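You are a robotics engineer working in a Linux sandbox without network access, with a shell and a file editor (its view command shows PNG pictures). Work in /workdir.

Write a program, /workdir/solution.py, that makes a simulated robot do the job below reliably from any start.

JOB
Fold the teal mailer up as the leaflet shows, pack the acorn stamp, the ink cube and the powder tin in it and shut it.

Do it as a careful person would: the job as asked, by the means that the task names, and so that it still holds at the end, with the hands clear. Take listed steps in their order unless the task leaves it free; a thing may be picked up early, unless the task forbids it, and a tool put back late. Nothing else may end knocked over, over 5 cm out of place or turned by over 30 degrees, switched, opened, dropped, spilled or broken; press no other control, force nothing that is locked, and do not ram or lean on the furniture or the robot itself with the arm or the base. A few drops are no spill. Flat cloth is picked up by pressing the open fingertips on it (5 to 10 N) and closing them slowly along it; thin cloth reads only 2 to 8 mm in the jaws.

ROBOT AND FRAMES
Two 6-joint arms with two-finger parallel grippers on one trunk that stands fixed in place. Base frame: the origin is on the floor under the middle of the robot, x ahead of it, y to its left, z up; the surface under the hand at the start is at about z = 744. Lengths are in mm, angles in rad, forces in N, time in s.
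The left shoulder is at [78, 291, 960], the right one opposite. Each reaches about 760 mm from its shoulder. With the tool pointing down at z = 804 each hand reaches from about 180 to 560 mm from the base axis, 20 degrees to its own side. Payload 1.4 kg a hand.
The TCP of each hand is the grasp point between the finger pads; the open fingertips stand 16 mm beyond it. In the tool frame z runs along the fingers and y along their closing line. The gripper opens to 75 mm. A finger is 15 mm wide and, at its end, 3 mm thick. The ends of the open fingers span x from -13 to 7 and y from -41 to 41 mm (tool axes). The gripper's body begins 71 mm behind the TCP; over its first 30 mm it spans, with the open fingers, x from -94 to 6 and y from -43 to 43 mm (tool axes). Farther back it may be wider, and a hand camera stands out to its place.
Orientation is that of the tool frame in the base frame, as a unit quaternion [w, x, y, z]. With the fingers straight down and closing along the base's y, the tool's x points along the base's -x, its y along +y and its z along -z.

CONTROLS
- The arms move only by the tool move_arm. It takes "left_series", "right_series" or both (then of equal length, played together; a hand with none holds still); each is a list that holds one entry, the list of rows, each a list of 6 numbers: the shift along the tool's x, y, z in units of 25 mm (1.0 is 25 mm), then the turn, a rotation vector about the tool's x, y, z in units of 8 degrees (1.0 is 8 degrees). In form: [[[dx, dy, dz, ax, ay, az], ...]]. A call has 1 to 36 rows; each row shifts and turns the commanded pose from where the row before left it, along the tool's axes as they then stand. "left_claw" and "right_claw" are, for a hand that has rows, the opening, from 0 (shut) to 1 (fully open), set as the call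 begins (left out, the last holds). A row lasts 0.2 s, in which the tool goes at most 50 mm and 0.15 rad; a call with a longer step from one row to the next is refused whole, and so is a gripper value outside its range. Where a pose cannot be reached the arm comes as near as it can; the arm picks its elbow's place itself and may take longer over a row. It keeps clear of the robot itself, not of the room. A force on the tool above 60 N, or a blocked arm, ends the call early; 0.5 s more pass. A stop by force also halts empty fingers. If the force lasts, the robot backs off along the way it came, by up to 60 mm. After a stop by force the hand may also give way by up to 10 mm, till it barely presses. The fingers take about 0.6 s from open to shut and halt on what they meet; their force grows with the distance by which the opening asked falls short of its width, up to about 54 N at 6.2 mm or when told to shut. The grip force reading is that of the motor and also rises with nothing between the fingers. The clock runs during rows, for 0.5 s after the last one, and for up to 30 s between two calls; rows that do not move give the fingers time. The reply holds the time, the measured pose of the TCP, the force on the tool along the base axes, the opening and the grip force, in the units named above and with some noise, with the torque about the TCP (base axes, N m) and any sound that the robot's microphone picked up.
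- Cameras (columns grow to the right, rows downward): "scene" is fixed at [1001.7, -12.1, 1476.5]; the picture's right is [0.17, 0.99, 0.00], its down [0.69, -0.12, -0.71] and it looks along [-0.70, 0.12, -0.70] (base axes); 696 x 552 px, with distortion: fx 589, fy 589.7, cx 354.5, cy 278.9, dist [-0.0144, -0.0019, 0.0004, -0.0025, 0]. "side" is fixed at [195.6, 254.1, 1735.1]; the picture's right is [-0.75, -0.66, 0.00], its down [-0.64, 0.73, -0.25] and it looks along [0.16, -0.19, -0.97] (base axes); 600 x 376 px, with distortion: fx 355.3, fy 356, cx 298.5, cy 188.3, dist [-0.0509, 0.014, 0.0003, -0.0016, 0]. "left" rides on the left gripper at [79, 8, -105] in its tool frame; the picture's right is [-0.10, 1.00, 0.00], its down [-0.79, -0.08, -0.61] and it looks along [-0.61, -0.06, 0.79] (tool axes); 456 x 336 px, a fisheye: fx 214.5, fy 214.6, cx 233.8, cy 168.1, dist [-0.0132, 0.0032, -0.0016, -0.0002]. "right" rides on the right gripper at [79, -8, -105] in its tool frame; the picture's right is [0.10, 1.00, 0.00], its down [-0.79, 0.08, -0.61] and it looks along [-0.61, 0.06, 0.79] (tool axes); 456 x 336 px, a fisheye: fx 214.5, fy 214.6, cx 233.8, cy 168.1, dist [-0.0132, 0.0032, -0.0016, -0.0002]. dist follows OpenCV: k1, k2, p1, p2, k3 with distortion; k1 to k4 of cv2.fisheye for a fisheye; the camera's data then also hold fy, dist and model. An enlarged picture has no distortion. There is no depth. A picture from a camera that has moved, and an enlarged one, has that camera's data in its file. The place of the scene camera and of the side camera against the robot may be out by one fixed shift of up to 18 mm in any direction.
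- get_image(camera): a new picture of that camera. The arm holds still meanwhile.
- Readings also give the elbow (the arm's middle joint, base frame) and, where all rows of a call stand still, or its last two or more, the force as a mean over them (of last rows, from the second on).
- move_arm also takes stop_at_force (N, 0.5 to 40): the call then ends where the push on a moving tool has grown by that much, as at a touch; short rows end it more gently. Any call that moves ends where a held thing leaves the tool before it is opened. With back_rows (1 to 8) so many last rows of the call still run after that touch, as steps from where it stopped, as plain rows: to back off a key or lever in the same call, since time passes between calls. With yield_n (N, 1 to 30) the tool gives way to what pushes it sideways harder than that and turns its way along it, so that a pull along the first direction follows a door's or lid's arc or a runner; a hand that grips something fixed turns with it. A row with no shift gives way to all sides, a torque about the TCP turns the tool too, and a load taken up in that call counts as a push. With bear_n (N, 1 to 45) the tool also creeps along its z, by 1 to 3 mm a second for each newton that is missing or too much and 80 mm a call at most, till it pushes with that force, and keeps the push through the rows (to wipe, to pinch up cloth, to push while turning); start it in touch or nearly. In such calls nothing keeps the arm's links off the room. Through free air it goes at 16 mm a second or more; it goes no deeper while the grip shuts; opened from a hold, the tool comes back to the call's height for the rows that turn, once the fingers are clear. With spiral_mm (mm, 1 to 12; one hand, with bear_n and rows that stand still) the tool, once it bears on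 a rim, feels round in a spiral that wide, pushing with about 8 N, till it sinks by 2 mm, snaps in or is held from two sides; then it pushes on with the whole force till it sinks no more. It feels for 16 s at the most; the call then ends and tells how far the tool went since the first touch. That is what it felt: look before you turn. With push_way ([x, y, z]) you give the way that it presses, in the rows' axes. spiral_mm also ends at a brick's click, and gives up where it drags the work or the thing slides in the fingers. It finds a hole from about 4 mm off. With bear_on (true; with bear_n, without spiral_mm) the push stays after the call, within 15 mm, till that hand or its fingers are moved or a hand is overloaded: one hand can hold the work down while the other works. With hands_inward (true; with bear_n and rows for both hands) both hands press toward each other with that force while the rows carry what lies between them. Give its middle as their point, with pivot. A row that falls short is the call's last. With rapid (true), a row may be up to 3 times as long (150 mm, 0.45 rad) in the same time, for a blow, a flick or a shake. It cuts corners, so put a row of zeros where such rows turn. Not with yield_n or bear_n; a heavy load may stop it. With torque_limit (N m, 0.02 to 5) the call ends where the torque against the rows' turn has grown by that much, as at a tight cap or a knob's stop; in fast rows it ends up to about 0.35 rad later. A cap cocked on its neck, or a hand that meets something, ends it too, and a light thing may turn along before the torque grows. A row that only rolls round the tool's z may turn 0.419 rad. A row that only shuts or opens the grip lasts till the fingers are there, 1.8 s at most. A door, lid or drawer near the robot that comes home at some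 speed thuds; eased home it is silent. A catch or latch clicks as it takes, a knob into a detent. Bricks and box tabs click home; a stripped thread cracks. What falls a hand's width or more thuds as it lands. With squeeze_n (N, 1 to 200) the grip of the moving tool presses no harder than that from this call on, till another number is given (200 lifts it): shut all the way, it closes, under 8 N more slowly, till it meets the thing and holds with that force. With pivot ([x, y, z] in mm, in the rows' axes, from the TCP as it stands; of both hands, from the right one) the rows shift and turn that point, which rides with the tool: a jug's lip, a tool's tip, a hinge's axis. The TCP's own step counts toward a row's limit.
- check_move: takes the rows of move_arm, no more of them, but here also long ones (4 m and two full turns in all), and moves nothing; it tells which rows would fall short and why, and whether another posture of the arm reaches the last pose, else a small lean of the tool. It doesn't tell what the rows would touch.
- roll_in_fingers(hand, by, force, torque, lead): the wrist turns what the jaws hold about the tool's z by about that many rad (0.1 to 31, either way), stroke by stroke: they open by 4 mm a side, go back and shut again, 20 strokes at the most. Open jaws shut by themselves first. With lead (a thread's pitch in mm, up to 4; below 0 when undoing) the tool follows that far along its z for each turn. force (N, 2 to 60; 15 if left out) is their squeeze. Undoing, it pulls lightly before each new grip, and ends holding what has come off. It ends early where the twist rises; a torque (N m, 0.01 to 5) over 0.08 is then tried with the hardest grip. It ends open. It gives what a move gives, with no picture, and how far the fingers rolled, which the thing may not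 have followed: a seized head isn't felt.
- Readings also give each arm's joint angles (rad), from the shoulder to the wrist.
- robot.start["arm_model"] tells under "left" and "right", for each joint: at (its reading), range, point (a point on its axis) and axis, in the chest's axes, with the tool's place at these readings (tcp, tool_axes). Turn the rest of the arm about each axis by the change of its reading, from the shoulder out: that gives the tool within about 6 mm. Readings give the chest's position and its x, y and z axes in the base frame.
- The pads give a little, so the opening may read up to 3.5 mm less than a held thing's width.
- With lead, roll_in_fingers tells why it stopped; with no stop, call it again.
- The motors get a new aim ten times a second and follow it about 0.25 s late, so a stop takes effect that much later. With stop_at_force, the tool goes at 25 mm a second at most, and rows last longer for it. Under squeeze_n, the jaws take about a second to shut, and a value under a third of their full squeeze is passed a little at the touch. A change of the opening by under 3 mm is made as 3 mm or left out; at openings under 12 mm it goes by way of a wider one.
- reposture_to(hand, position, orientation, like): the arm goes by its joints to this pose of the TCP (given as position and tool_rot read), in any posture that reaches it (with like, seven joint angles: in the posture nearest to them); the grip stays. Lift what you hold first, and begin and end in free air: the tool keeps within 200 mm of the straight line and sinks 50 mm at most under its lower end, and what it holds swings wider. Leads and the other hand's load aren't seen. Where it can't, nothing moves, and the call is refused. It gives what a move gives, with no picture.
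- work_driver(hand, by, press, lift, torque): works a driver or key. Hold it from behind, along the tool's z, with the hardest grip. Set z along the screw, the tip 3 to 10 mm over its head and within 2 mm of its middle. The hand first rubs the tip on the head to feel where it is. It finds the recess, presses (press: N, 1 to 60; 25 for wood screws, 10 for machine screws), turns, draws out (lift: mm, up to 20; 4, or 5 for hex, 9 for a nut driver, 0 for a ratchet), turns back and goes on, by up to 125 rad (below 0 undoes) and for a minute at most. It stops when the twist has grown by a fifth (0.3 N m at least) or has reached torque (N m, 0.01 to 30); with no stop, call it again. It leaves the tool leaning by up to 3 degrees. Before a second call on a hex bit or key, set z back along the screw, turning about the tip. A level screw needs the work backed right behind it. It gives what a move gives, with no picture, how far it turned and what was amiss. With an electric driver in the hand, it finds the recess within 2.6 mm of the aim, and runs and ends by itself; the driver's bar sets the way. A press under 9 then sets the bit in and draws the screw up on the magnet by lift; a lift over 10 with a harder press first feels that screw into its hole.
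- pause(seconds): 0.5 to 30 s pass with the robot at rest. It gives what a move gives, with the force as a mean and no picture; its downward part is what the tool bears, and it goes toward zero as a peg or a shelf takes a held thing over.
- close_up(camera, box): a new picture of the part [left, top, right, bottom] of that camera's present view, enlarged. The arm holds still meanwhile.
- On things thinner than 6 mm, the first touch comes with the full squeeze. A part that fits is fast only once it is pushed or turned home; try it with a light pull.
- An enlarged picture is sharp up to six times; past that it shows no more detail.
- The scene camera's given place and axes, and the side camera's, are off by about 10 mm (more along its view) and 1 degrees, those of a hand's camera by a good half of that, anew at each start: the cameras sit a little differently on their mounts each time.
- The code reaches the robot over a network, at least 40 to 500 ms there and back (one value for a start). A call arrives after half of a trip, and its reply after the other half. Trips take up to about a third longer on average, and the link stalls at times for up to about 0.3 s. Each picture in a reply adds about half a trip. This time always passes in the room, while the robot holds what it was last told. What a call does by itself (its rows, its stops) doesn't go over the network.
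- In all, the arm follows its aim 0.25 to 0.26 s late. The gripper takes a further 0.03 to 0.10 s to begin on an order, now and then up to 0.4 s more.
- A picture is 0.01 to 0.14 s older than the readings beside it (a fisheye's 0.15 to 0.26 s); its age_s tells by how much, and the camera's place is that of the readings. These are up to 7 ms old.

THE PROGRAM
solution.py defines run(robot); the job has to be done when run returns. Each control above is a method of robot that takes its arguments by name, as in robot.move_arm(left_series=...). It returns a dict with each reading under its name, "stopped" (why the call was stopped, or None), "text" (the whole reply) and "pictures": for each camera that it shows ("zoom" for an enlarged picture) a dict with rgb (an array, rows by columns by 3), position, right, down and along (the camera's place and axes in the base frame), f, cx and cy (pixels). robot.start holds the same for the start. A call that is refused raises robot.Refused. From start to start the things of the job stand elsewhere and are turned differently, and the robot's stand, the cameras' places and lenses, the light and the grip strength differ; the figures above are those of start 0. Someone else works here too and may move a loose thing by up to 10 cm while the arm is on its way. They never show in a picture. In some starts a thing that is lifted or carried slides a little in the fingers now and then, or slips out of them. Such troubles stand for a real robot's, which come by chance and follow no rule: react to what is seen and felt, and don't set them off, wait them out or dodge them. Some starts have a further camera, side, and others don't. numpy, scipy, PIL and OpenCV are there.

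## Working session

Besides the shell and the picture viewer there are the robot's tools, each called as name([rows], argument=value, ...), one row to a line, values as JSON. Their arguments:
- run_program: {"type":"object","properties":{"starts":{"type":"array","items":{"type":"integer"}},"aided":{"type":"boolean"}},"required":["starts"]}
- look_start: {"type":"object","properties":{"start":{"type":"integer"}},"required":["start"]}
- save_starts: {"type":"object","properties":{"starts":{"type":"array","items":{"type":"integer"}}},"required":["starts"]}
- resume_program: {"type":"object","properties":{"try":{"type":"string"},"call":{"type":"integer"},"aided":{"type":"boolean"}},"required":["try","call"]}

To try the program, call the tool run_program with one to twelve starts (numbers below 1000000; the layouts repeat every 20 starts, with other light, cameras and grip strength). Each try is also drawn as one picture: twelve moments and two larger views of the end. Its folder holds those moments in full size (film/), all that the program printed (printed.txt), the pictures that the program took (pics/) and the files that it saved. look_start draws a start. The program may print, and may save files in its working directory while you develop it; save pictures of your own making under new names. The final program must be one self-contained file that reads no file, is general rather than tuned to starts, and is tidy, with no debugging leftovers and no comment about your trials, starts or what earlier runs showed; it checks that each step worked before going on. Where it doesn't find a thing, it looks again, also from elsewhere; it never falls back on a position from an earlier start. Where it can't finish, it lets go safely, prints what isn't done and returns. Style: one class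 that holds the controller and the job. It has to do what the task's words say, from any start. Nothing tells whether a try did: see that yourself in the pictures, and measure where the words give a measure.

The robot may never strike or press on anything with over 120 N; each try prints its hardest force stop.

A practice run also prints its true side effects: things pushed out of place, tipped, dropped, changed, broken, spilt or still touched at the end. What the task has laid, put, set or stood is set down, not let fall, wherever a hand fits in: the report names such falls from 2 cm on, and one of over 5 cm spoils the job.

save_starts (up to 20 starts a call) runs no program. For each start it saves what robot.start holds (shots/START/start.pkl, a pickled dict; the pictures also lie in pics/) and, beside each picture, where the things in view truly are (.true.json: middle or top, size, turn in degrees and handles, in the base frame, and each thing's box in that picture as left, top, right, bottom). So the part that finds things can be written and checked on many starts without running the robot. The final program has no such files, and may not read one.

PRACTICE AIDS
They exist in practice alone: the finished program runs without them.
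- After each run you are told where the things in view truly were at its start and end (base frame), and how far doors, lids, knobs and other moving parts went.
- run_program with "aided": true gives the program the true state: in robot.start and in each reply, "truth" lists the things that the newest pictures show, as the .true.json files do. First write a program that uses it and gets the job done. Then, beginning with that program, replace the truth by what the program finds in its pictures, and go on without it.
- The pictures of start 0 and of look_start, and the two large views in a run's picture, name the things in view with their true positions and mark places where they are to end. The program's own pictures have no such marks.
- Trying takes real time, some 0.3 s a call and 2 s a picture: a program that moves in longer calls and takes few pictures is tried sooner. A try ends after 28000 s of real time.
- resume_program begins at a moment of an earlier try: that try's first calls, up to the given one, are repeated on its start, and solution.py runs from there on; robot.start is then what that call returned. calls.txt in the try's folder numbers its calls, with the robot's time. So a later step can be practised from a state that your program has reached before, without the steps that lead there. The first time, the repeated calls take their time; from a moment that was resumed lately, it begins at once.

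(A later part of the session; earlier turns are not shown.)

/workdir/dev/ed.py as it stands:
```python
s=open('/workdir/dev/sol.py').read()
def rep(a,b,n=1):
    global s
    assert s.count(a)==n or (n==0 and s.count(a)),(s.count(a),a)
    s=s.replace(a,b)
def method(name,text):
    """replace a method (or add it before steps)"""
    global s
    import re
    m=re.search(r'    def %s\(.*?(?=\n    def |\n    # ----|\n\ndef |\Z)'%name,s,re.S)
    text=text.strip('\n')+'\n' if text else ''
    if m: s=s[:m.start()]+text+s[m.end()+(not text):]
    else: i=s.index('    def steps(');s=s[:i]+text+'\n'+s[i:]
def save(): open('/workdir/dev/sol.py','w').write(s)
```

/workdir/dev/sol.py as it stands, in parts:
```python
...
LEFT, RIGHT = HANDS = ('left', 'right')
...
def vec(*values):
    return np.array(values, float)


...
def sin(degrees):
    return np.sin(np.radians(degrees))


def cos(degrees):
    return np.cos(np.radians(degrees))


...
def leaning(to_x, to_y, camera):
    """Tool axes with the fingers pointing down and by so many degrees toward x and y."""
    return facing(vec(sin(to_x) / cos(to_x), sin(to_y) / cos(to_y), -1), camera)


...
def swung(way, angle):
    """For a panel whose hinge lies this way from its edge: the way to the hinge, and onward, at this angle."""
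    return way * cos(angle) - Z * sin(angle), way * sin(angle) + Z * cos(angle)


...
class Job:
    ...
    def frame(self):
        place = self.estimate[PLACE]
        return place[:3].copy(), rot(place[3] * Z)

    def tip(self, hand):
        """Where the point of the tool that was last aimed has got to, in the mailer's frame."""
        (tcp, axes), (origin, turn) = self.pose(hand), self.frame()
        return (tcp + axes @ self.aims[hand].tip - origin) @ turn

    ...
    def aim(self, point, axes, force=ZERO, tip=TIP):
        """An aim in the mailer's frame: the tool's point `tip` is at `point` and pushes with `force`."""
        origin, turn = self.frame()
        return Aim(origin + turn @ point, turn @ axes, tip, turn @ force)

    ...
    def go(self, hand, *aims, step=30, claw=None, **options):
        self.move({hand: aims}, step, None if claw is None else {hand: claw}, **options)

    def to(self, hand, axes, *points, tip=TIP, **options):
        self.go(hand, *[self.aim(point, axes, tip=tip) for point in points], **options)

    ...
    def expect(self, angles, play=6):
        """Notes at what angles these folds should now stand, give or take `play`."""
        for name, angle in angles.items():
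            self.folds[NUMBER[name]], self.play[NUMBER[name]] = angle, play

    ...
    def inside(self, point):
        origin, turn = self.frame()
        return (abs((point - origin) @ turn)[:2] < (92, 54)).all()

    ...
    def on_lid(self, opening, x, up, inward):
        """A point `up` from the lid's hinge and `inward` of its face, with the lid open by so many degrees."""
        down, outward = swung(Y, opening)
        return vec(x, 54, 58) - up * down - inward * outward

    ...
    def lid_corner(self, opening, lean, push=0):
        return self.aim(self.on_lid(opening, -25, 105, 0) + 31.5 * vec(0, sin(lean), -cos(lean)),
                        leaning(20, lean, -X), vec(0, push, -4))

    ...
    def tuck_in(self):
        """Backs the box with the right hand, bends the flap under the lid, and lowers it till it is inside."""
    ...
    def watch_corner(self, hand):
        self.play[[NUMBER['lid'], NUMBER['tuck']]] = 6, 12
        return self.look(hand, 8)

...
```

```bash
cd /workdir && diff <(sed -n '/def hand_over/,/def shut_lid/p' dev/final_84.py) <(sed -n '/def hand_over/,/def shut_lid/p' dev/sol.py); sed -n '/def lid_corner/,/def raise_lid/p' dev/final_84.py; sed -n '/def bend_flap/,/def shut_lid/p' dev/final_84.py
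```

```text
0a1,53
>     def hand_over(self):
>         """Takes the corner of lid and flap between the left hand's fingers, and undoes the clamp."""
>         for claw, lean in ((.8, 15), (.7, 19)):
>             self.go(LEFT, self.lid_corner(43, lean), claw=claw, step=8)
>         self.go(RIGHT, self.lid_clamp(43))
>         self.grip(RIGHT, .3)
>         self.go(RIGHT, self.lid_clamp(43, x=135), step=12)
>         self.expect({'right wing': 104, 'lid': 47, 'tuck': 105})
> 
>     def square_wing(self):
>         """Strokes the right wing's edge outward with one pad, as the clamp leaves it bent too far in."""
>         def stroke(x, inward):
>             return self.lid_clamp(90 - self.fold('lid'), 1, x, inward, up=77)
> 
>         self.go(RIGHT, stroke(135, 40), stroke(115, 56), claw=1)
>         self.watch_corner(RIGHT)
>         self.go(RIGHT, stroke(105, 56), stroke(58, 56), step=12)
>         self.go(RIGHT, stroke(58, 45), step=4)
>         self.go(RIGHT, stroke(76, 45), step=4)
>         self.go(RIGHT, stroke(77, 56), step=4)
>         self.go(RIGHT, stroke(135, 54), self.lid_clamp(65, x=195), step=20)
>         self.expect({'right wing': 92})
> 
>     def tuck_in(self):
>         """Backs the box with the right hand, bends the flap under the lid, and lowers it till it is inside."""
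>         axes = leaning(-40, -25, X)
>         self.to(RIGHT, axes, (160, 100, 90), claw=0)
>         self.watch_corner(LEFT)
>         self.to(RIGHT, axes, (100, 100, 50), (-15, 85, 35))
>         self.go(RIGHT, self.aim((-15, 58, 30), axes, -2 * Y), step=8)
>         for opening, lean in ((43, 21), (41, 23), (34, 28), (28, 32), (23, 34)):
>             self.watch_corner(LEFT)
>             self.go(LEFT, self.lid_corner(opening, lean, 2.5), claw=.6, step=8)
>             self.expect({'lid': 92 - opening, 'tuck': 110})
>         self.watch_corner(LEFT)
>         self.to(RIGHT, axes, (-15, 75, 35), (100, 85, 90), (150, 30, 115))
> 
>     def watch_corner(self, hand):
>         self.play[[NUMBER['lid'], NUMBER['tuck']]] = 6, 12
>         return self.look(hand, 8)
> 
>     def lower_lid(self):
>         """Takes the lid over with one finger, while the other keeps the box from sliding out from under it."""
>         axes = leaning(-58, 30, X)
>         tip = pad(axes, -Y, 1)
>         self.to(RIGHT, axes, (150, -3, 108), (80, -3, 98), tip=tip, claw=1)
>         self.to(RIGHT, axes, (62, 4, 79), tip=tip, step=10)
>         self.shift(LEFT, vec(0, -5, 14), step=5, claw=.66)
>         self.shift(LEFT, vec(-20, -24, 48), vec(-180, 0, 80))
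>         self.go(RIGHT, self.aim((62, 2, 66), axes, tip=tip), self.aim((62, 2, 64), axes, -7 * Z, tip), step=6)
>         self.to(RIGHT, axes, (62, 2, 68), (80, -3, 100), (140, -5, 130), tip=tip, step=15)
> 
>     def shut_lid(self):
    def bend_flap(self):
        """Bends the tuck flap down with one finger; if that slides along the flap instead, it corrects its push."""
        crease, push = self.on_lid(43, -25, 105, 0), 7

        def bend(angle, behind=3, part=1):
            axes, (back, outward) = leaning(20, np.interp(angle, [10, 95], [-17, 8]), -X), swung(Y, 43 - angle)
            force = vec(0, outward[1] * (push if outward[1] > 0 else 1.5), 6)
            return self.aim(crease - 36 * back + behind * outward, axes, -part * force, pad(axes, Y, 1))

        self.go(RIGHT, self.lid_clamp(43, force=vec(0, -1, -8)), step=8)
        self.expect({'lid': 46})
        for _ in range(3):
            self.look(LEFT, 5)
            self.go(LEFT, bend(0, 25, 0), claw=1)
            self.go(LEFT, bend(0, 3, 0), *map(bend, (0, 10, 30, 55)), step=10)
            at_crease = self.tip(LEFT)[1] > crease[1] - 22
            if not at_crease:
                self.go(LEFT, bend(75), bend(95), step=10)
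                self.expect({'tuck': 80}, 16)
                self.look(LEFT, 5)
                if self.fold('tuck') > 50 and self.load(LEFT) < 18:
                    return
            push += 4 if at_crease or self.load(LEFT) > 18 else -4
            self.shift(LEFT, vec(0, -25, 8), vec(0, -30, 75), step=15)
            self.to(LEFT, leaning(20, 0, -X), (-140, -5, 200))
            self.expect({'tuck': 10}, 15)
        raise Trouble("the tuck flap doesn't bend")

    def tuck_in(self):
        """Takes the corner of lid and flap between the fingers, and lowers it till the flap is inside."""
        def corner(opening, lean):
            return self.aim(self.on_lid(opening, -25, 105, 0) + 31.5 * vec(0, sin(lean), -cos(lean)),
                            leaning(20, lean, -X), -4 * Z)

        for claw, lean in ((.8, 15), (.7, 19), (.6, 21)):
            self.go(LEFT, corner(43, lean), claw=claw, step=8)
        self.go(RIGHT, self.lid_clamp(43))
        self.grip(RIGHT, .3)
        self.go(RIGHT, self.lid_clamp(43, x=135), step=12)
        self.go(RIGHT, self.lid_clamp(65, x=195))
        self.expect({'right wing': 108})
        for opening, lean in ((40, 23), (34, 28), (28, 32), (23, 34)):
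            self.expect({'tuck': 108})
            self.look(LEFT, 5)
            self.go(LEFT, corner(opening, lean), step=8)
            self.expect({'lid': 90 - opening})
        self.look(LEFT, 5)

    def lower_lid(self):
        """Takes the lid over with one finger, while the other keeps the box from sliding out from under it."""
        axes = leaning(-58, 30, X)
        tip = pad(axes, -Y, 1)
        self.to(RIGHT, axes, (150, -3, 108), (80, -3, 98), tip=tip, claw=1)
        self.to(RIGHT, axes, (62, 4, 79), tip=tip, step=10)
        self.shift(LEFT, vec(0, -5, 14), step=5, claw=.66)
        self.shift(LEFT, vec(-20, -24, 48), vec(-180, 0, 80))
        self.go(RIGHT, self.aim((62, 2, 66), axes, tip=tip), self.aim((62, 2, 64), axes, -7 * Z, tip), step=6)
        self.to(RIGHT, axes, (62, 2, 68), (80, -3, 100), (140, -5, 130), tip=tip, step=15)

    def shut_lid(self):
```

```bash
cd /workdir && sed -n 460,690p dev/sol.py
```

```text
        return cv2.convexHull(np.round(16 * project(camera, tcp + corners @ axes.T)).astype('i4'))

    def find_mount(self, hand):
        """Finds how the hand's camera sits on its mount from where it sees the open fingertips."""
        camera = self.picture(hand, [140, 95, 325, 235])
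        tcp, axes = self.pose(hand)
        light = np.log(camera['rgb'][..., 1:].astype('f4').sum(2) + 20)
        tips = tcp + [(6.7, side * (self.gap(hand) / 2 + 1), 16) for side in (-1, 1)] @ axes.T
        seen = project(camera, tips)
        for side, pixel in zip((-1, 1), seen):
            shape = np.zeros(light.shape, 'u1')
            cv2.fillConvexPoly(shape, self.finger_hull(camera, hand, side, FINGER[:2]), 255, cv2.LINE_AA, 4)
            shape = shape.astype('f4')
            u, v = np.round(pixel).astype(int)
            pattern = cv2.getRectSubPix(cv2.GaussianBlur(shape, (0, 0), 2.5) - shape, (61, 61), (int(u), int(v)))
            match = cv2.getRectSubPix(cv2.filter2D(light, -1, pattern - pattern.mean()), (151, 151), (int(u), int(v)))
            match = cv2.resize(match, None, fx=4, fy=4, interpolation=cv2.INTER_CUBIC)
            pixel += (np.array(cv2.minMaxLoc(match)[3]) + .5) / 4 - 75.5
        to_base = np.kron(np.eye(2), axes)
        spread = vec(8, 8, 8, .01, .01, .01)
        self.mount[hand] += spread * least_squares(
            lambda e: np.r_[2 * (project(shifted(camera, to_base @ (e * spread)), tips) - seen).ravel(), e],
            np.zeros(6)).x - np.r_[ROUNDING, ZERO]

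    def develop(self, camera):
        """Adds how teal each pixel is, in all (`teal`) and for its brightness (`share`); NaN on the hands."""
        rgb = cv2.GaussianBlur(camera['rgb'].astype('f4'), (0, 0), .8)
        hidden = np.zeros(rgb.shape[:2], 'u1')
        for hand in HANDS:
            for side in (-1, 1):
                body = [(z, -94, -self.gap(hand) / 2, 44 - self.gap(hand) / 2) for z in (-70, -200)]
                for sections in (FINGER[:2], FINGER[1:3], FINGER[2:], body):
                    cv2.fillConvexPoly(hidden, self.finger_hull(camera, hand, side, sections), 1, shift=4)
        other = OTHER[camera['name']]
        for middle, radius in zip(self.balls(other, self.joints(other))[0], BULK[:, 4]):
            size = camera['f'] * (radius + 5) / np.linalg.norm(middle - camera['position'])
            cv2.circle(hidden, project(camera, middle).astype(int).tolist(), int(size), 1, -1)
        if camera.get('model') == 'fisheye':
            rows, columns = np.indices(hidden.shape)
            hidden[np.hypot(columns - camera['cx'], rows - camera['cy']) > 1.04 * camera['f']] = 1
        rgb[cv2.dilate(hidden, np.ones((5, 5), 'u1')) > 0] = np.nan
        red, rest = rgb[..., 0] + 1, rgb[..., 1:].mean(2) + 1
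        if camera['name'] not in self.table_hue:
            origin = self.frame()[0]
            span = np.arange(-200, 201, 8)
            colours = sample(rgb, project(camera, grid(origin[0] + 50 + .7 * span, origin[1] + 1.4 * span, origin[2]))) + 1
            hues = colours[..., 0] / colours[..., 1:].mean(2)
            colours = colours[hues > np.nanpercentile(hues, 8) + .25]
            self.table_hue[camera['name']] = np.median(colours / colours[:, :1], 0)
        hue = self.table_hue[camera['name']]
        teal = rest - red * hue[1:].mean()
        return dict(camera, smooth=rgb / hue, teal=teal, share=np.clip(teal / (rest + 4) / .22 - 1, -1, 1))

    def panel_frames(self, folds):
        """Turn and shift that take each flat panel to its place in the base frame."""
        origin, turn = self.frame()
        turns, shifts = {None: turn}, {None: origin}
        for (name, panel), angle in zip(PANELS.items(), np.radians(folds)):
            turns[name] = turns[panel.parent] @ rot(panel.axis * angle)
            shifts[name] = shifts[panel.parent] + (turns[panel.parent] - turns[name]) @ panel.hinge
        return np.array([turns[name] for name in PANELS]), np.array([shifts[name] for name in PANELS])

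    def depth(self, frames, eye, points):
        """How far beyond each point the ray to it first meets the mailer."""
        reach = np.full(len(points), np.inf)
        for number, (turn, shift) in enumerate(zip(*frames)):
            start, rays = (eye - shift) @ turn, unit(points - eye) @ turn
            length = (np.copysign(1.5, start[2]) - start[2]) / (rays[:, 2] + 1e-9)
            u, v = np.clip(2 * (start[:2] + rays[:, :2] * length[:, None]) + 600.5, 0, 1199).astype(int).T
            reach = np.where((self.labels[v, u] == number) & (length > 0), np.minimum(reach, length), reach)
        return reach - np.linalg.norm(points - eye, axis=1)

    def edges(self, camera, folds):
        """The rim points in view: numbers, flat and true places, ways out, and which border on the table."""
        frames, eye = self.panel_frames(folds), camera['position']
        turns, shifts = frames[0][RIM_PANEL], frames[1][RIM_PANEL]
        flat = RIM + 1.5 * Z * np.sign(((eye - shifts) * turns[..., 2]).sum(1))[:, None]
        points, out = np.einsum('nij,nj->ni', turns, flat) + shifts, np.einsum('nij,nj->ni', turns, RIM_OUT)
        slant = abs((unit(points - eye) * turns[..., 2]).sum(1))
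        beyond = self.depth(frames, eye, points + 6 * out)
        keep = np.flatnonzero((self.depth(frames, eye, points - out) > -3) & (beyond > 5) & (slant > .17))
        return keep, flat[keep], points[keep], out[keep], np.isinf(beyond[keep])

    def seek(self, camera, reach, turn):
        """Moves the mailer's place to where its outline best matches the picture, within these bounds."""
        _, _, points, out, outer = self.edges(camera, self.folds)
        origin = self.frame()[0]
        points, out = points[outer][::3] - origin, out[outer][::3]
        steps = np.linspace(-reach, reach, 2 * int(reach // 14) + 5)
        shifts = grid(steps, steps, 0).reshape(-1, 1, 3)
        best = (-np.inf, ZERO, 0)
        for yaw in np.radians(np.linspace(-turn, turn, 2 * int(turn // 5) + 3)):
            inside, outside = (sample(camera['share'], project(camera, origin + shifts + (points + d * out) @ rot(yaw * Z).T))
                               for d in (-10, 10))
            score = np.nansum(inside - outside, 1)
            best = max(best, (score.max(), shifts[score.argmax(), 0], yaw), key=lambda entry: entry[0])
        self.estimate[PLACE] += [*best[1], best[2]]

    def silhouette(self, camera, folds):
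        turns, shifts = (part[RIM_PANEL] for part in self.panel_frames(folds))
        pixels = np.round(16 * project(camera, np.einsum('nij,nj->ni', turns, RIM) + shifts)).astype('i4')
        inside = np.zeros(camera['share'].shape, 'u1')
        for number in NUMBER.values():
            cv2.fillPoly(inside, [pixels[RIM_PANEL == number]], 1, shift=4)
        return inside > 0

    def settle(self, camera):
        """The folds, within their play, whose silhouette matches the picture best."""
        def merit(folds):
            stray = np.square((folds - self.folds) / (self.play + 1e-6)).sum()
            return np.nansum(camera['share'][self.silhouette(camera, folds)]) - 40 * stray

        folds, moves = self.folds, np.diag(self.play)[self.play > 2]
        if self.play[NUMBER['back']] and self.play[NUMBER['lid']]:
            moves = [*moves, 4. * np.array([(name == 'back') - 1.3 * (name == 'lid') for name in PANELS])]
        for span in (3, 1.5, .7):
            for move in moves:
                folds = max((folds + move * part for part in np.linspace(-span, span, 7)), key=merit)
        return folds

    def fit(self, camera, doubt, start, windows):
        """Fits the camera's place and the folds that have play to the edges in the picture.

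        Gives the camera's motion, its remaining doubt, the folds, their play and the share of the outline found.
        """
        free = np.flatnonzero(self.play)
        prior = np.diag(np.r_[np.zeros(6), self.play[free] ** -2])
        prior[:6, :6] = np.linalg.inv(doubt)
        change = np.r_[np.zeros(6), (start - self.folds)[free]]
        nudges = np.r_[[.1] * 3, [1e-3] * 3, [.1] * len(free)]

        def folds(values):
            angles = self.folds.copy()
            angles[free] += values[6:]
            return angles

        def pixels(values, flat):
            turns, shifts = (part[RIM_PANEL[keep]] for part in self.panel_frames(folds(values)))
            return project(shifted(camera, values), np.einsum('nij,nj->ni', turns, flat) + shifts)

        for window in windows:
            keep, flat, _, _, outer = self.edges(shifted(camera, change), folds(change))
            here = pixels(change, flat)
            normals = unit(pixels(change, flat + np.cross(Z, RIM_OUT[keep])) - here)[:, ::-1] * [1, -1]
            normals *= np.sign((normals * (pixels(change, flat + RIM_OUT[keep]) - here)).sum(1))[:, None]
            offsets = np.arange(-window - 1, window + 1.1, .25)
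            line = here[:, None] + normals[:, None] * offsets[:, None]
            if window > 4:
                profile = 30 * sample(camera['share'], line)
            else:
                profile = sample(camera['teal'], line)
            drop = profile[:, :-8] - profile[:, 8:]
            in_view = np.isfinite(drop[:, drop.shape[1] // 2])
            drop = np.nan_to_num(np.where(outer[:, None], drop, abs(drop) * (window <= 4)))
            index = (drop * (1 - .3 * (offsets[4:-4] / window) ** 2 * (window > 4))).argmax(1)
            miss = offsets[4:-4][index]
            found = in_view & (drop.max(1) > (7 if window > 4 else 4.5)) & (abs(miss) < window)
            slope = np.column_stack([((pixels(change + n, flat) - here) * normals).sum(1) / n.sum()
                                     for n in np.diag(nudges)])
            noise, step = max(.5, window / 5), 0 * change
            for softness in (4, 2, 1, 1):
                weight = found * np.where(outer, .12, .04) / (noise ** 2 + ((miss - slope @ step) / softness) ** 2)
                sureness = prior + slope.T @ (weight[:, None] * slope)
                step = np.linalg.solve(sureness, slope.T @ (weight * miss) - prior @ change)
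            change = change + step
        good = found & (abs(miss) < 1.6)
        self.debug = (here, in_view, outer, good)
        left_over, play = np.linalg.inv(sureness), 0 * self.play
        play[free] = np.minimum(self.play[free], np.hypot(np.sqrt(left_over.diagonal()[6:]), 3))
        return change[:6], left_over[:6, :6], folds(change), play, good[outer].sum() / (in_view[outer].sum() + 5)

    def loosen(self, shift):
        """Allows for the mailer having slid by about so much."""
        self.doubt[PLACE, PLACE] += np.diag([shift, shift, 0, shift / 150]) ** 2

    def look(self, hand, slid=2, search=False):
        """Updates the mailer's place, its folds and the arm's errors; says whether the picture fitted."""
        camera, read = self.develop(self.picture(hand)), self.chain(hand, self.joints(hand))
        before, results = (self.estimate, self.doubt), []
        for reach in (0, 35, 120):
            self.estimate, self.doubt = before[0].copy(), before[1].copy()
            self.loosen(slid + reach / 3)
            if reach:
                self.seek(camera, reach, reach / 3)
            lever = np.zeros((6, len(self.estimate)))
            lever[:, PLACE] = -carry(camera['position'] - self.frame()[0])[:, [0, 1, 2, 5]]
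            lever[:, ERRORS[hand]] = carry(camera['position'] - read[0]) @ self.error_basis(hand, *read)
            doubt = lever @ self.doubt @ lever.T + np.diag([.7] * 3 + [.004] * 3) ** 2
            windows = (24, 18, 13, 9, 6, 4, 3, 3)[0 if search or reach else 2:]
            motion, left_over, folds, play, share = self.fit(camera, doubt, self.settle(camera), windows)
            gain = self.doubt @ lever.T @ np.linalg.inv(doubt)
            results.append((share - reach / (5000 if search else 500), self.estimate + gain @ motion,
                            self.doubt - gain @ (doubt - left_over) @ gain.T, folds, play))
            if share > (.75 if search else .5):
                break
        best = max(results, key=lambda result: result[0])
        self.estimate, self.doubt, self.folds, self.play = best[1:] if best[0] > .5 else (*before, self.folds, self.play)
        return best[0] > .5

    def fold(self, name):
        return self.folds[NUMBER[name]]

    def expect(self, angles, play=6):
        """Notes at what angles these folds should now stand, give or take `play`."""
        for name, angle in angles.items():
            self.folds[NUMBER[name]], self.play[NUMBER[name]] = angle, play

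    def inspect(self, hand, slid=4, views=None):
        """Looks at the mailer from above, and from elsewhere if that picture doesn't fit."""
        k = SIDE[hand]
        for x, y, z in views or ((130, -20, 150), (170, 20, 170), (110, -50, 200)):
            self.to(hand, leaning(-20 * k, 10, -Y), (k * x, y, z))
            if self.look(hand, slid, search=True):
                return
        raise Trouble("the mailer doesn't look as it should")

    def calibrate(self, hand):
        """Learns an arm's errors by looking at the mailer with the wrist in various postures."""
        k = SIDE[hand]
        self.claw[hand] = 1.
        for number, (x, y, z, to_x, to_y, camera) in enumerate((
                (-20, 60, 130, 10, 10, -X), (-20, 130, 80, 15, 45, -X), (-20, 130, 80, 20, -10, -X),
                (-70, 45, 80, 15, 0, -k * Y), (30, 60, 70, 5, 35, -k * Y))):
            place = self.frame()[0]
            point = vec(np.clip(place[0], 340, 420) + x, place[1] - k * y, place[2] + z)
            self.go(hand, Aim(point, leaning(to_x, k * to_y, camera), TIP, ZERO))
            if number == 0:
                self.find_mount(hand)
            self.look(hand, slid=1, search=True)

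    def find_mailer(self):
```

```bash
cd /workdir && cat dev/stub.py; cat dev/hook.py; sed -n '/^== shut/,$p' runs/086_start141/out.txt | cut -c1-220 | head -120
```

```text
import sys,io,contextlib,traceback
sys.path.insert(0,'/workdir/dev')
def run(robot):
    import exp
    o=io.StringIO()
    with contextlib.redirect_stdout(o):
        try: exp.run(robot)
        except Exception: print(traceback.format_exc())
    open('out.txt','w').write(o.getvalue())
    print(*o.getvalue().split('\n')[-3:],sep='\n')
"""development wrapper round sol.Job: logging, checkpoints, truth"""
import sys,os,glob,pickle,time
import sol
from sol import *
np.set_printoptions(precision=1,suppress=True,linewidth=200)
TN={'front':'front wall','back':'back wall','lid':'lid','tuck':'tuck flap'}
for h in HANDS: TN.update({h+' wing':h+' lid wing',h+' front ear':h+' front ear',h+' back ear':h+' back ear',h+' outer':h+' outer wall',h+' top':h+' wall top',h+' inner':h+' inner wall'})
short=lambda n:''.join(w[0] for w in n.split())
I=lambda v:' '.join(str(int(round(x))) for x in v)
class Proxy:
    def __init__(s,r,job): s.r=r;s.job=job;s.start=r.start;s.Refused=r.Refused
    def __getattr__(s,n):
        def f(**k):
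            r=getattr(s.r,n)(**k);s.job.n+=1;s.job.note(r);return r
        return f
LOW={'move','go','to','shift','grip','sweep','hold','unhold','hold_floor','look','inspect','where','park','f','<lambda>'}
class Dev(Job):
    cheat=False;quiet=False
    def __init__(s,robot):
        s.n=0;s.truth={};s.old={};s.done=[];s.nl=0;super().__init__(robot);s.attach(robot);s.z0=s.truth['']['centre'][2] if s.truth else 0
    def attach(s,r): s.sim=r if type(r).__name__=='Sim' else None;s.robot=Proxy(r,s);s.note(r.start)
    def state(s): return {k:v for k,v in s.__dict__.items() if k not in('robot','sim','labels','cam','debug')}
    def note(s,r):
        for t in r.get('truth') or []: s.truth[t['name'].replace('teal mailer','').strip()]=t
    def where(s):
        f=sys._getframe(1)
        while f.f_code.co_name in LOW: f=f.f_back
        return f.f_lineno
    def ang(s,full=False):
        if not s.truth: return ''
        d={short(k):round(t['now']) for k,t in s.truth.items() if 'now' in t}
        t=s.truth[''];d.update(zip(['X','Y','Z','yaw','tilt'],map(round,list(t['centre'])+[t['yaw'],t['tilt']])))
        Q=rot(np.radians(t['yaw'])*Z)
        for n in THINGS:
            if n in s.truth and np.linalg.norm(p:=np.subtract(s.truth[n]['centre'],t['centre'])@Q)<110: d.update(zip([n[0].upper()+c for c in 'xyzt'],map(round,[*p,s.truth[n].get('tilt',0)])))
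        old={} if full else s.old;ch={k:v for k,v in d.items() if abs(v-old.get(k,0))>1};s.old={**old,**ch}
        return ' '.join(f'{k}={v}' for k,v in ch.items())+(' {'+s.sim.flush()+'}' if s.sim else '').replace(' {}','')
    def send(s,poses,options):
        r=super().send(poses,options)
        if r: print('  STOP',s.n,r[:220])
        for l in s.readings['text'].split('\n'):
            if l.startswith('heard'): print('  ',l)
        return r
    def solve(s,h,aim):
        p=super().solve(h,aim);q=s.posture[h];t,R=s.corrected(h,*s.chain(h,q))
        s.give=np.maximum(s.give,[np.linalg.norm(t+R@aim.tip-aim.point),np.degrees(np.linalg.norm(rotvec(R@aim.axes.T)))]);return p
    give=np.zeros(2)
    def move(s,aims,*a,**k):
        s.give=np.zeros(2)
        try: super().move(aims,*a,**k)
        finally:
            o,Q=s.frame();an=s.ang();t=''
            for h in aims:
                e=s.tip(h)-(s.aims[h].point-o)@Q
                if an or not s.sim or abs(e).max()>5: t+=f' {h[0].upper()} {I(s.tip(h))} e {I(e)} F {I(s.readings[h+"_force"]@Q)} g{s.gap(h):.0f}'
            if s.give[0]>2 or s.give[1]>5: t+=' GIVE '+I(s.give)
            if t and not s.quiet: print(f' {s.where()}'+('' if s.sim else f'#{s.n}')+t,'|',an)
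    def true_place(s):
        t=s.truth[''];a=np.radians(t['yaw']);a+=round((s.estimate[PLACE][3]-a)/np.pi)*np.pi
        return np.r_[t['centre'][:2],s.z0,a]
    def true_folds(s): return np.array([s.truth['']['tilt']*(s.fold('floor')>0)]+[s.truth.get(TN[n],{}).get('now',0)*(n!='back' or s.fold('floor')==0) for n in list(PANELS)[1:]])
    def develop(s,c): return c and super().develop(c)
    def fit(s,*a): r=super().fit(*a);s.shares.append(r[4]);return r
    def look(s,name,*a,**k):
        if s.sim:
            if not s.fold('floor'): s.estimate[PLACE]=s.true_place()
            s.folds=s.true_folds();return True
        s.shares=[];pre=pickle.dumps(s.state());p0=s.estimate[PLACE].copy();t0=s.tip(name) if name in HANDS else ZERO
        ok=super().look(name,*a,**k);s.nl+=1
        pickle.dump((pre,s.raw,(name,None,a,k),s.truth),open(f'look{s.nl:03d}.pkl','wb'))
        cv2.imwrite(f's{s.nl:03d}_{s.where()}.png',s.overlay(s.raw,name))
        tf=s.true_folds() if s.truth else s.folds
        if not s.quiet: print(f' {s.where()} look{s.nl} {name[0].upper()}','/'.join('%.2f'%x for x in s.shares),'' if ok else 'BAD','d',I((s.estimate[PLACE]-p0)*[1,1,1,57]),'tip',I(s.tip(name)-t0) if name in HANDS else '',*[f'{short(n)}={s.fold(n):.0f}({tf[NUMBER[n]]:.0f})' for n in PANELS if abs(s.fold(n)-tf[NUMBER[n]])>(3.5 if s.play[NUMBER[n]] else 9) or not s.truth and s.play[NUMBER[n]]])
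        return ok
    def picture(s,name,box=None):
        if s.sim: return
        class R:
            def get_image(_,**k): r=real.get_image(**k);s.raw=r['pictures'][name];return r
            def close_up(_,**k): r=real.close_up(**k);s.raw=r['pictures']['zoom'];return r
        real=s.robot;s.robot=R()
        try: return super().picture(name,box)
        finally: s.robot=real
    def placed(s,raw,name):
        class R: get_image=staticmethod(lambda **k:dict(pictures={name:raw}))
        real=s.robot;s.robot=R
        try: return Job.picture(s,name)
        finally: s.robot=real
    def overlay(s,raw,name):
        c=s.placed(raw,name);_,_,P,_,outer=s.edges(c,s.folds);im=cv2.resize(raw['rgb'][...,::-1],None,fx=2,fy=2,interpolation=cv2.INTER_CUBIC)
        for p,o in zip(project(c,P),outer): cv2.circle(im,tuple(np.clip(p*2+1,-9,9999).astype(int).tolist()),1,(0,0,255) if o else (0,255,255),-1)
        return im
    def state(s): return {k:v for k,v in s.__dict__.items() if k not in('robot','sim','labels','cam','debug','raw')}
    def let_go(s):
        e=sys.exc_info()[1]
        if e: print('TROUBLE',s.n,e);s.troubles=getattr(s,'troubles',[])+[f'{len(s.done)}:{str(e)[:30]}'];s.shot([(-60,25),(-150,25)],260)
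        super().let_go()
    def calibrate(s,h):
        if not s.sim: super().calibrate(h)
    def find_mailer(s):
        if s.sim: s.park(*HANDS);s.look(LEFT)
        else: super().find_mailer()
    def survey(s):
        if not s.sim: return super().survey()
        s.room=np.full([len(c) for c in CHART],99.)
    def lay_out(s):
        if s.sim and os.environ.get('STAY'): return s.survey()
        super().lay_out()
    def best_place(s,*a):
        r=super().best_place(*a)
        if s.sim and os.environ.get('STAY')=='2': r=s.place()
        print('   place',I(s.place()),'->',I(r),'room',s.clearance(r[None],a[0]));return r
    def find_thing(s,c,n,*a):
        t=s.truth.get(n)
        if s.sim: return Thing(1,vec(*t['centre'][:2],s.z0+5),None if n==TIN else t['yaw'],t['size'][:2])
        r=super().find_thing(c,n,*a);s.nl+=1;pickle.dump((pickle.dumps(s.state()),s.raw,(n,a),s.truth),open(f'find{s.nl:03d}.pkl','wb'))
        print('   find',s.nl,n,r and f'{r.match:.2f} {I(r.foot[:2])} {I(r.sides)} a{r.angle and round(r.angle)}',t and I(t['centre'][:2]));return r
    def shot(s,views=((-60,25),),r=200,cam=None):
        if s.sim: return s.sim.shot('',views)
        cam=cam or ('side' if 'side' in s.cams else 'scene');c=s.cams[cam];P=s.frame()[0]+40*Z;u,v=project(c,P);r=r*c['f']/np.linalg.norm(P-c['position']);H,W=c['shape'];a=r*W/H
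        s.nl+=1;cv2.imwrite(f'c{s.nl:03d}.png',s.robot.close_up(camera=cam,box=[int(max(0,u-a)),int(max(0,v-r)),int(min(W,u+a)),int(min(H,v+r))])['pictures']['zoom']['rgb'][...,::-1])
def start(robot,cls=Dev):
    if not robot.start.get('clock'):
        j=cls(robot);j.cams={n:dict(c,rgb=0,shape=c['rgb'].shape[:2]) for n,c in robot.start['pictures'].items()};j.st={k:v for k,v in robot.start.items() if k!='pictures'};return j
    best=[]
    for f in sorted(glob.glob('/workdir/runs/*/ck_*.pkl'))[::-1]:
        if abs(float(f.split('_')[-1][:-4])-robot.start['clock'])>3: continue
        d=pickle.load(open(f,'rb'));e=max(np.abs(np.subtract(d['readings'][h+'_position'],robot.start[h+'_position'])).max() for h in HANDS);best.append((round(e/.5),len(best),f,d))
    if best and min(best)[0]<8:
        print('resume',min(best)[:3]);j=revive(min(best)[3],robot,cls);j.readings=robot.start;return j
    raise RuntimeError('no checkpoint %s %s'%(robot.start['clock'],[b[:3] for b in best]))
def revive(d,robot=None,cls=Dev):
    class R: start=d['st'];Refused=ValueError
    j=cls(R);j.__dict__.update(d);j.attach(robot or R);j.table_hue={h:v if np.ndim(v) else vec(1,1/v,1/v).astype('f4') for h,v in j.table_hue.items()};return j
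def play(j,last=None,save=None):
    for i,(name,step) in enumerate(j.steps()):
        if j.done and i<=[n for n,_ in j.steps()].index(j.done[-1]): continue
        print(f'== {i} {name}, from call {j.n}')
        try: j.attempt(step) if hasattr(j,'attempt') else step()
        except Trouble as e:
            print('FAILED',i,name,j.troubles);return False
        j.done.append(name);j.readings=j.robot.pause(seconds=.5);print('  ',j.ang(True))
        if save: save(i)
        else: pickle.dump(j.state(),open(f'ck_{j.n}_{j.readings["clock"]}.pkl','wb'))
        if i==last: break
    if last is None: j.let_go()
    print('OK to',i,'call',j.n,'clock',j.readings['clock'],getattr(j,'troubles',''));return True
```

```bash
cd /workdir && sed -n '/^== 18/,$p' runs/086_start141/out.txt | cut -c1-200 | tail -62 | head -48; echo ------; sed -n '/^== 18/,$p' runs/086_start144/out.txt | cut -c1-200 | sed -n '36,75p'
```

```text
 1501#431 L -25 -20 96 e 0 -5 -3 F 0 1 4 g60 | tf=96 X=385 yaw=-92
 1501#432 L -25 -17 96 e 0 -4 -3 F 0 1 3 g50 | tf=107
 1502#433 R 55 18 88 e -2 -1 -3 F 1 1 0 g6 | l=47 yaw=-96
 1503#434 R 55 17 86 e -2 -2 -5 F 1 -2 0 g23 | l=51 tf=98 rlw=149 X=391 Y=136 yaw=-93 Ay=-2 Iy=-4 Py=2
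 1504#435 R 134 20 88 e -1 1 -2 F -1 0 -3 g23 | tf=93 rlw=103 X=395 Iy=-6 Px=-42 Py=0
 1512#436 R 112 -17 97 e -3 -2 0 F 1 -1 0 g75 | l=53
 1513 look64 R 0.31/0.49/0.48 BAD d 0 0 0 0 tip 0 0 0 l=47(53) t=105(92)
 1514#438 R 56 -15 97 e -2 0 0 F 1 -2 2 g75 | 
 1515#439 R 57 -10 98 e -1 -3 -7 F 0 -2 1 g75 | tf=90
 1516#440 R 74 -7 102 e -2 0 -3 F -1 1 -2 g75 | tf=87 X=399 Ax=49 Ay=-5 Iy=-8
 1517#441 R 76 -15 95 e -1 0 -2 F 0 1 1 g75 | 
 1518#442 R 193 34 98 e -2 0 -3 F 0 -2 1 g75 | 
 1523#443 L -25 -18 96 e 0 -6 -5 F 0 -1 2 g45 | l=58 tf=84
 1526 look65 L 0.22/0.49/0.26 BAD d 0 0 0 0 tip 0 0 0 l=47(58) t=108(84) rw=92(103)
 1527#445 L -25 -20 92 e 0 -6 -4 F 1 3 2 g45 | l=60 tf=82
 1526 look66 L 0.31/0.62  d 21 3 0 0 tip 4 -21 0 l=46(60) t=107(82) rw=92(103)
 1527#447 L -25 -26 84 e 0 -7 -5 F 1 0 2 g45 | l=66 tf=78 X=418
 1526 look67 L 0.25/0.51 BAD d 0 0 0 0 tip 0 0 0 l=56(66) t=108(78) rw=92(103)
 1527#449 L -25 -29 75 e 0 -7 -6 F 1 1 2 g45 | l=72 tf=74
 1526 look68 L 0.32/0.36/0.27 BAD d 0 0 0 0 tip 0 0 0 l=62(72) t=108(74) rw=92(103)
 1527#451 L -25 -31 67 e 0 -6 -6 F 0 -1 3 g45 | l=77 llw=89 tf=69
 1529 look69 L 0.49/0.50/0.27 BAD d 0 0 0 0 tip 0 0 0 l=67(77) t=108(69) rw=92(103)
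 1535#453 R 79 -5 98 e -1 -2 0 F 3 -3 1 g75 | X=420 Py=-2
 1536#454 R 61 2 77 e -1 -2 -2 F 1 -2 2 g75 | 
 1537#455 L -23 -30 85 e 2 0 -1 F 0 0 -2 g50 | l=75 tf=65 Y=138 yaw=-95
 1538#456 L -204 -30 167 e 1 0 0 F 1 -2 -1 g50 | tf=63 X=422
 1539#457 R 57 7 71 e -5 5 7 F 1 -1 7 g75 | l=79 tf=55 X=428 Y=143 Ax=51 Iy=-10
 1540#458 R 138 -5 128 e -2 0 -2 F -1 2 -1 g75 | l=50 X=415 Y=125 yaw=-100 Ay=-8 Py=-4
 1557#459 R 1 -42 108 e 1 -2 -2 F 6 -5 -1 g0 | X=446 Y=192 yaw=-116 Iy=-13 Px=-47
 1558#460 R 12 -54 40 e 12 -12 -21 F 4 -2 1 g0 | tf=58 X=458 Y=198 Ix=12 Py=-7
 1560#462 R 0 -45 58 e 0 -3 -3 F -4 4 1 g0 | l=48 Y=200
 1560#463 R -2 -44 144 e -2 -2 -2 F 5 -4 -2 g0 | 
 1563#464 R 219 -20 107 e -1 0 -3 F 1 -2 0 g0 | 
 1563 look70 R 0.15/0.32/0.82  d 56 64 0 -26 tip 69 75 0 rw=95(103)
TROUBLE 465 the lid doesn't stay shut
 1575#467 L -87 -137 167 e 2 1 0 F 0 -2 -2 g60 | 
 1577#468 L -88 -179 222 e 2 1 -1 F 0 0 -1 g60 | 
 1579#469 L -95 -232 190 e 2 2 1 F 2 -1 -1 g60 | 
 1575#470 R 286 55 106 e -1 0 -1 F 1 0 0 g10 | 
 1577#471 R 312 55 170 e -2 0 -2 F 0 -1 -2 g10 | 
 1579#472 R 529 72 188 e -3 -2 -1 F 0 1 0 g10 | 
 1587#473 L -128 -20 149 e 2 0 -1 F 5 -5 -2 g60 | 
 1587 look72 L 0.84  d 2 1 0 0 tip 1 -2 0 rw=95(103)
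 1588#475 L -93 -234 189 e 2 2 -1 F -1 2 0 g60 | 
TROUBLE 475 the lid has sprung half open
 1575#477 L -92 -233 189 e 1 1 0 F 0 0 0 g70 | 
 1577#478 L -92 -233 189 e 1 1 0 F -2 1 0 g70 | 
 1579#479 L -94 -235 189 e 2 1 0 F 1 0 -1 g70 | 
------
 1448#487 L -69 52 124 e -1 -2 0 F 0 0 1 g37 | 
 1449#488 L -174 55 140 e 1 1 0 F 1 -2 0 g37 | 
 1459#489 L -185 78 116 e -1 -1 0 F -1 3 0 g0 | 
 1460 look68 L 0.89  d 0 0 0 0 tip 0 0 0
 1461#491 L -121 78 116 e -1 -1 0 F -2 2 -1 g0 | 
 1462#492 L -78 9 121 e 9 -9 5 F -3 0 0 g0 | llw=113 X=337 Y=171 yaw=-80 Ix=2
 1465#493 L -77 -6 108 e 10 -10 3 F -2 2 0 g0 R 56 29 99 e -1 -12 -6 F 1 2 15 g6 | l=13 X=339
 1465#494 L -76 -17 94 e 11 -12 1 F -2 0 2 g0 R 56 20 95 e -1 -12 -5 F 2 0 11 g6 | l=26 Y=173 yaw=-82
 1465#495 L -76 -22 78 e 11 -11 -1 F -1 0 2 g0 R 55 13 91 e -2 -11 -4 F 1 0 10 g6 | l=38 llw=115
 1467#496 L -142 4 95 e -1 0 1 F 2 -2 1 g0 | llw=87
 1468#497 L -140 -5 200 e 0 0 0 F 0 -1 -2 g0 | 
 1479#498 R 56 10 88 e -1 -9 -3 F 2 -3 10 g6 | l=43
 1482 look69 L 0.91  d -6 -1 0 -1 tip -1 4 0
 1483#500 L -26 -32 173 e -1 0 0 F 0 -3 1 g75 | 
 1484#501 L -27 -57 124 e -2 1 -1 F 0 3 6 g75 | l=47 tf=54
 1487#502 L -28 -52 102 e -3 -4 -1 F 1 1 4 g75 | tf=89
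 1489 look70 L 0.80  d 0 2 0 1 tip 1 0 0
 1501#504 L -27 -18 98 e -2 -4 -2 F 1 0 3 g60 | tf=100 X=344
 1501#505 L -27 -16 98 e -2 -4 -2 F -1 0 3 g52 | tf=109
 1502#506 R 57 17 89 e 0 -2 -2 F 3 -2 0 g6 | yaw=-84 Ax=-44
 1503#507 R 58 17 89 e 1 -2 -2 F 1 -3 -2 g23 | rlw=155 tf=107 Ax=-46
 1504#508 R 134 20 92 e -1 1 1 F -1 1 3 g22 GIVE 3 5 | rlw=103 tf=104 X=347
 1512#509 R 115 -16 99 e 0 -1 2 F 0 0 2 g75 GIVE 3 6 | 
 1513 look71 R 0.57  d 6 1 0 0 tip 1 -6 0
 1514#511 R 57 -17 94 e -1 0 2 F 0 -2 2 g75 GIVE 0 9 | 
 1515#512 R 58 -12 98 e 0 -1 -3 F 1 0 0 g75 GIVE 0 8 | 
 1516#513 R 76 -12 98 e 0 -1 -2 F -1 2 -2 g75 GIVE 0 7 | rlw=88 l=49 yaw=-82 Iy=0
 1517#514 R 76 -17 93 e -1 1 1 F 0 0 -3 g75 GIVE 0 8 | 
 1518#515 R 194 33 101 e -1 -1 0 F 0 -1 -1 g75 GIVE 3 8 | tf=102
 1523#516 L -28 -20 96 e -3 -8 -4 F 1 -1 3 g44 | l=54 X=352 Y=175
 1526 look72 L 0.69  d 6 1 0 -1 tip 0 -6 0 rw=92(88)
 1527#518 L -28 -23 92 e -3 -9 -5 F -1 -2 4 g43 | l=59 tf=96 X=359 yaw=-84 Ay=-5 Iy=-2 Py=-2
 1526 look73 L 0.70  d 7 1 0 -1 tip 1 -8 0 rw=92(88)
 1527#520 L -28 -28 83 e -3 -10 -6 F -2 -1 2 g43 | l=66 tf=86 X=369 Y=177 yaw=-86 Ay=-7 Iy=-4 Px=50
 1526 look74 L 0.62  d 7 1 0 -2 tip 1 -8 0 t=108(84) rw=92(88)
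 1527#522 L -28 -32 74 e -3 -10 -6 F 0 -1 4 g46 | l=71 tf=82 X=375 Py=-5
 1526 look75 L 0.69  d 10 0 0 -1 tip 0 -11 0 t=108(82) rw=92(88)
 1527#524 L -29 -35 66 e -4 -10 -7 F 0 1 2 g44 | l=78 tf=78 llw=89 X=384 yaw=-88
 1529 look76 L 0.67  d 10 1 0 -1 tip 1 -10 0 t=108(78) rw=92(88)
 1535#526 R 79 -2 100 e -1 1 2 F 2 -2 2 g75 | tf=74 X=386 Iy=-6
```

```bash
cd /workdir/dev && sed -n '/def catch_up/,/def pushes/p' sol.py; time PAD=.5 C='[(1,.15,1,0,0)]' python t_tuck.py v | cut -c1-200
```

```text
    def catch_up(self, hand, allowed=ZERO):
        """Aims farther for a moment, until a hand that trails over the table is there."""
        goal = self.aims[hand]
        for _ in range(3):
            lag = (self.lag(hand, goal) - allowed) * (1, 1, 0)
            if np.linalg.norm(lag) < 3 or self.load(hand) > 22:
                break
            self.go(hand, self.aims[hand]._replace(point=self.aims[hand].point + .8 * lag), step=8)
        self.go(hand, goal, step=10)

    def pushes(self, nook, goal):
(1, 0.15, 1, 0, 0) 45/0(0) 47/89(0) 55/79(19) 59/62(31) 60/62(24) 59/78(36) 61/85(23) 67/86(3) 73/84(-12) 80/82(-15) 46/47(-4) 
 1480 R 57 16 89 e 0 -3 -2 F 2 1 9 g4 | l=45 {Rpad+/l:8 Rfin+/l:8 Rpad-/l:12 Rfin-/l:9 liw/llw:2 Rpad+/rlw:18 Rfin+/rlw:8 Rpad-/rlw:8 Rfin-/rlw:8}
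 1485 L -26 -63 126 e -1 -4 1 F 0 2 7 g75 | l=47 tf=49 Y=135 {Lpad-/tf:7}
 1488 L -26 -52 103 e -1 -4 0 F -1 1 8 g75 | tf=90
 1502 L -27 -20 98 e -2 -6 -1 F -1 1 8 g60 | tf=95 X=374 {Lpad+/l:3}
 1502 L -26 -17 98 e -1 -5 -2 F 0 2 5 g53 | tf=103
 1503 R 61 25 88 e 4 6 -3 F 1 0 -2 g4 | 
 1504 R 62 20 81 e 5 1 -9 F 2 0 -2 g23 | rlw=138 X=377 Y=139
 1505 R 134 19 91 e -1 0 0 F -2 0 -2 g22 | l=55 tf=80 rlw=89 X=388 Y=135 Px=-55
 1515 R 59 -19 86 e 1 1 0 F 3 0 0 g75 GIVE 3 9 | l=60 tf=63 X=396 Y=168 yaw=-90 {Rpad+/row:2}
 1516 GIVE 0 5 | 
 1517 GIVE 0 5 | 
 1518 GIVE 0 7 | 
 1519 GIVE 1 10 | 
 1525 GIVE 0 13 | 
 1527 GIVE 1 22 | 
 1528 R -14 59 31 e 1 1 1 F 1 3 0 g0 GIVE 1 21 | X=393 {Rfin+/bw:3}
 1531 L -27 -25 94 e -2 -13 -6 F 1 -6 3 g45 | tf=78 X=405 Y=185 yaw=-106 {Rpad-/bw:4}
 1531 L -23 -31 90 e 2 -18 -8 F 3 -8 4 g45 | tf=85 X=413 Y=198 yaw=-121
 1531 L -17 -37 80 e 8 -19 -9 F 3 -6 6 g45 | fw=84 l=67 tf=87 X=418 Y=208 yaw=-133 {fw/tf:1}
 1531 L -6 -38 70 e 19 -16 -10 F 5 -6 7 g46 GIVE 0 16 | fw=88 l=74 tf=84 X=422 yaw=-135
 1531 L -7 -40 61 e 18 -15 -12 F 5 -6 6 g46 GIVE 0 18 | fw=91 l=80 X=425 Y=212 yaw=-137
 1534 R 150 30 114 e 0 0 -1 F -3 1 0 g0 GIVE 0 15 | fw=86 l=75 tf=57 X=435 Y=179 yaw=-159 {Lpad+/tf:1}
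 1544 GIVE 1 13 | 
 1545 R 63 3 79 e 1 -1 0 F 0 -1 1 g75 GIVE 3 10 |  {!ARM6-6}
 1546 L -21 -30 87 e 0 1 0 F 1 2 -2 g50 GIVE 0 19 | l=70 tf=52 X=437 {Rpad-/l:2 Rpad+/fw:1}
 1547 GIVE 0 33 | 
 1548 R 59 1 68 e -3 -1 4 F 0 0 8 g75 | l=84 tf=48 {Rpad-/l:8 Rpad+/tf:1 fw/tf:1}
 1549 R 139 -5 130 e -1 0 0 F 0 -1 -1 g75 GIVE 1 9 | l=47 X=412 yaw=-157 {!PLATE}

real	0m27.576s
user	0m25.554s
sys	0m0.163s
```

```bash
cd /workdir/dev && cat exp.py | head -40; python - <<'E'
import sys
sys.path.insert(0,'/workdir/dev')
from ed import *
method('lid_corner','''    def lid_corner(self, opening, lean, x=-25, push=0):
        return self.aim(self.on_lid(opening, x, 105, 0) + 31.5 * vec(0, sin(lean), -cos(lean)),
                        leaning(20, lean, -X), push * swung(Y, opening - 20)[0] - 4 * Z)
''')
method('tuck_in','''    def tuck_in(self):
        """Backs the box with the right hand, pushes the flap under the lid, and lowers it till it is inside."""
        axes, push = leaning(-40, -25, X), 0
        self.to(RIGHT, axes, (160, 100, 90), claw=0)
        self.watch_corner(LEFT)
        self.to(RIGHT, axes, (100, 100, 50), (-25, 85, 35))
        self.go(RIGHT, self.aim((-25, 58, 30), axes, -2 * Y), step=8)
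        for opening, lean in ((43, 21), (43, 21), (42, 22), (40, 23), (34, 28), (28, 32), (23, 34)):
            self.watch_corner(LEFT)
            (origin, turn), from_hinge = self.frame(), np.linalg.norm(self.tip(LEFT)[1:] - (54, 58))
            push = np.clip(push + np.clip(.5 * (from_hinge - 95), -2, 3), 0, 9)
            x = (self.aims[LEFT].point - origin) @ turn[:, 0]
            self.go(LEFT, self.lid_corner(opening, lean, x, push), claw=.6, step=8)
            self.expect({'lid': 92 - opening, 'tuck': 110})
        self.watch_corner(LEFT)
        self.go(LEFT, self.lid_corner(23, 34, x), step=8)
        self.to(RIGHT, axes, (-25, 75, 35), (100, 85, 90), (150, 30, 115))
''')
save()
E
python - <<'E'
import numpy as np
for o,l in ((43,21),(42,22),(40,23),(34,28),(28,32),(23,34)):
    o,l=np.radians([o,l]);p=105*np.array([-np.cos(o),np.sin(o)])+31.5*np.array([np.sin(l),-np.cos(l)]);print(np.linalg.norm(p))
E
for p in .5 .65 1; do PAD=$p C='[(1,.2,1,0,0),(1,.4,1,0,0)]' python t_tuck.py | cut -c1-200; done
```

```text
from hook import *
def run(robot): play(start(robot))
77.921289669326
77.92128966932599
78.25114595003672
78.59104066773895
79.30001232008695
80.43285518394221
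(1, 0.2, 1, 0, 0) 45/0(0) 47/89(0) 49/98(9) 52/89(15) 54/85(12) 59/86(14) 59/86(17) 61/86(18) 63/86(19) 68/85(19) 74/85(19) 79/82(20) 47/52(31) 
(1, 0.4, 1, 0, 0) 45/0(0) 47/89(0) 47/104(7) 48/101(9) 48/100(8) 52/103(8) 53/103(8) 54/103(8) 56/103(8) 62/102(8) 68/101(8) 73/98(8) 77/95(13) 
(1, 0.2, 1, 0, 0) 45/0(0) 47/89(0) 47/101(8) 49/97(11) 51/94(9) 55/96(10) 55/96(11) 57/95(12) 60/93(12) 60/97(15) 68/100(16) 74/96(16) 90/89(20) 
(1, 0.4, 1, 0, 0) 45/0(0) 47/89(0) 46/104(6) 47/102(9) 48/101(8) 50/107(6) 50/107(6) 51/107(6) 53/107(6) 60/106(6) 65/105(6) 72/102(6) 76/95(12) 
(1, 0.2, 1, 0, 0) 45/0(0) 47/89(0) 47/102(7) 48/99(10) 49/97(8) 51/103(8) 52/103(9) 53/103(10) 55/102(11) 62/101(12) 67/100(13) 74/97(13) 90/89(18) 
(1, 0.4, 1, 0, 0) 45/0(0) 47/89(0) 47/104(6) 48/102(9) 48/101(8) 49/108(6) 49/108(6) 51/108(6) 52/108(6) 59/107(6) 64/106(7) 70/104(7) 76/95(13) 
```

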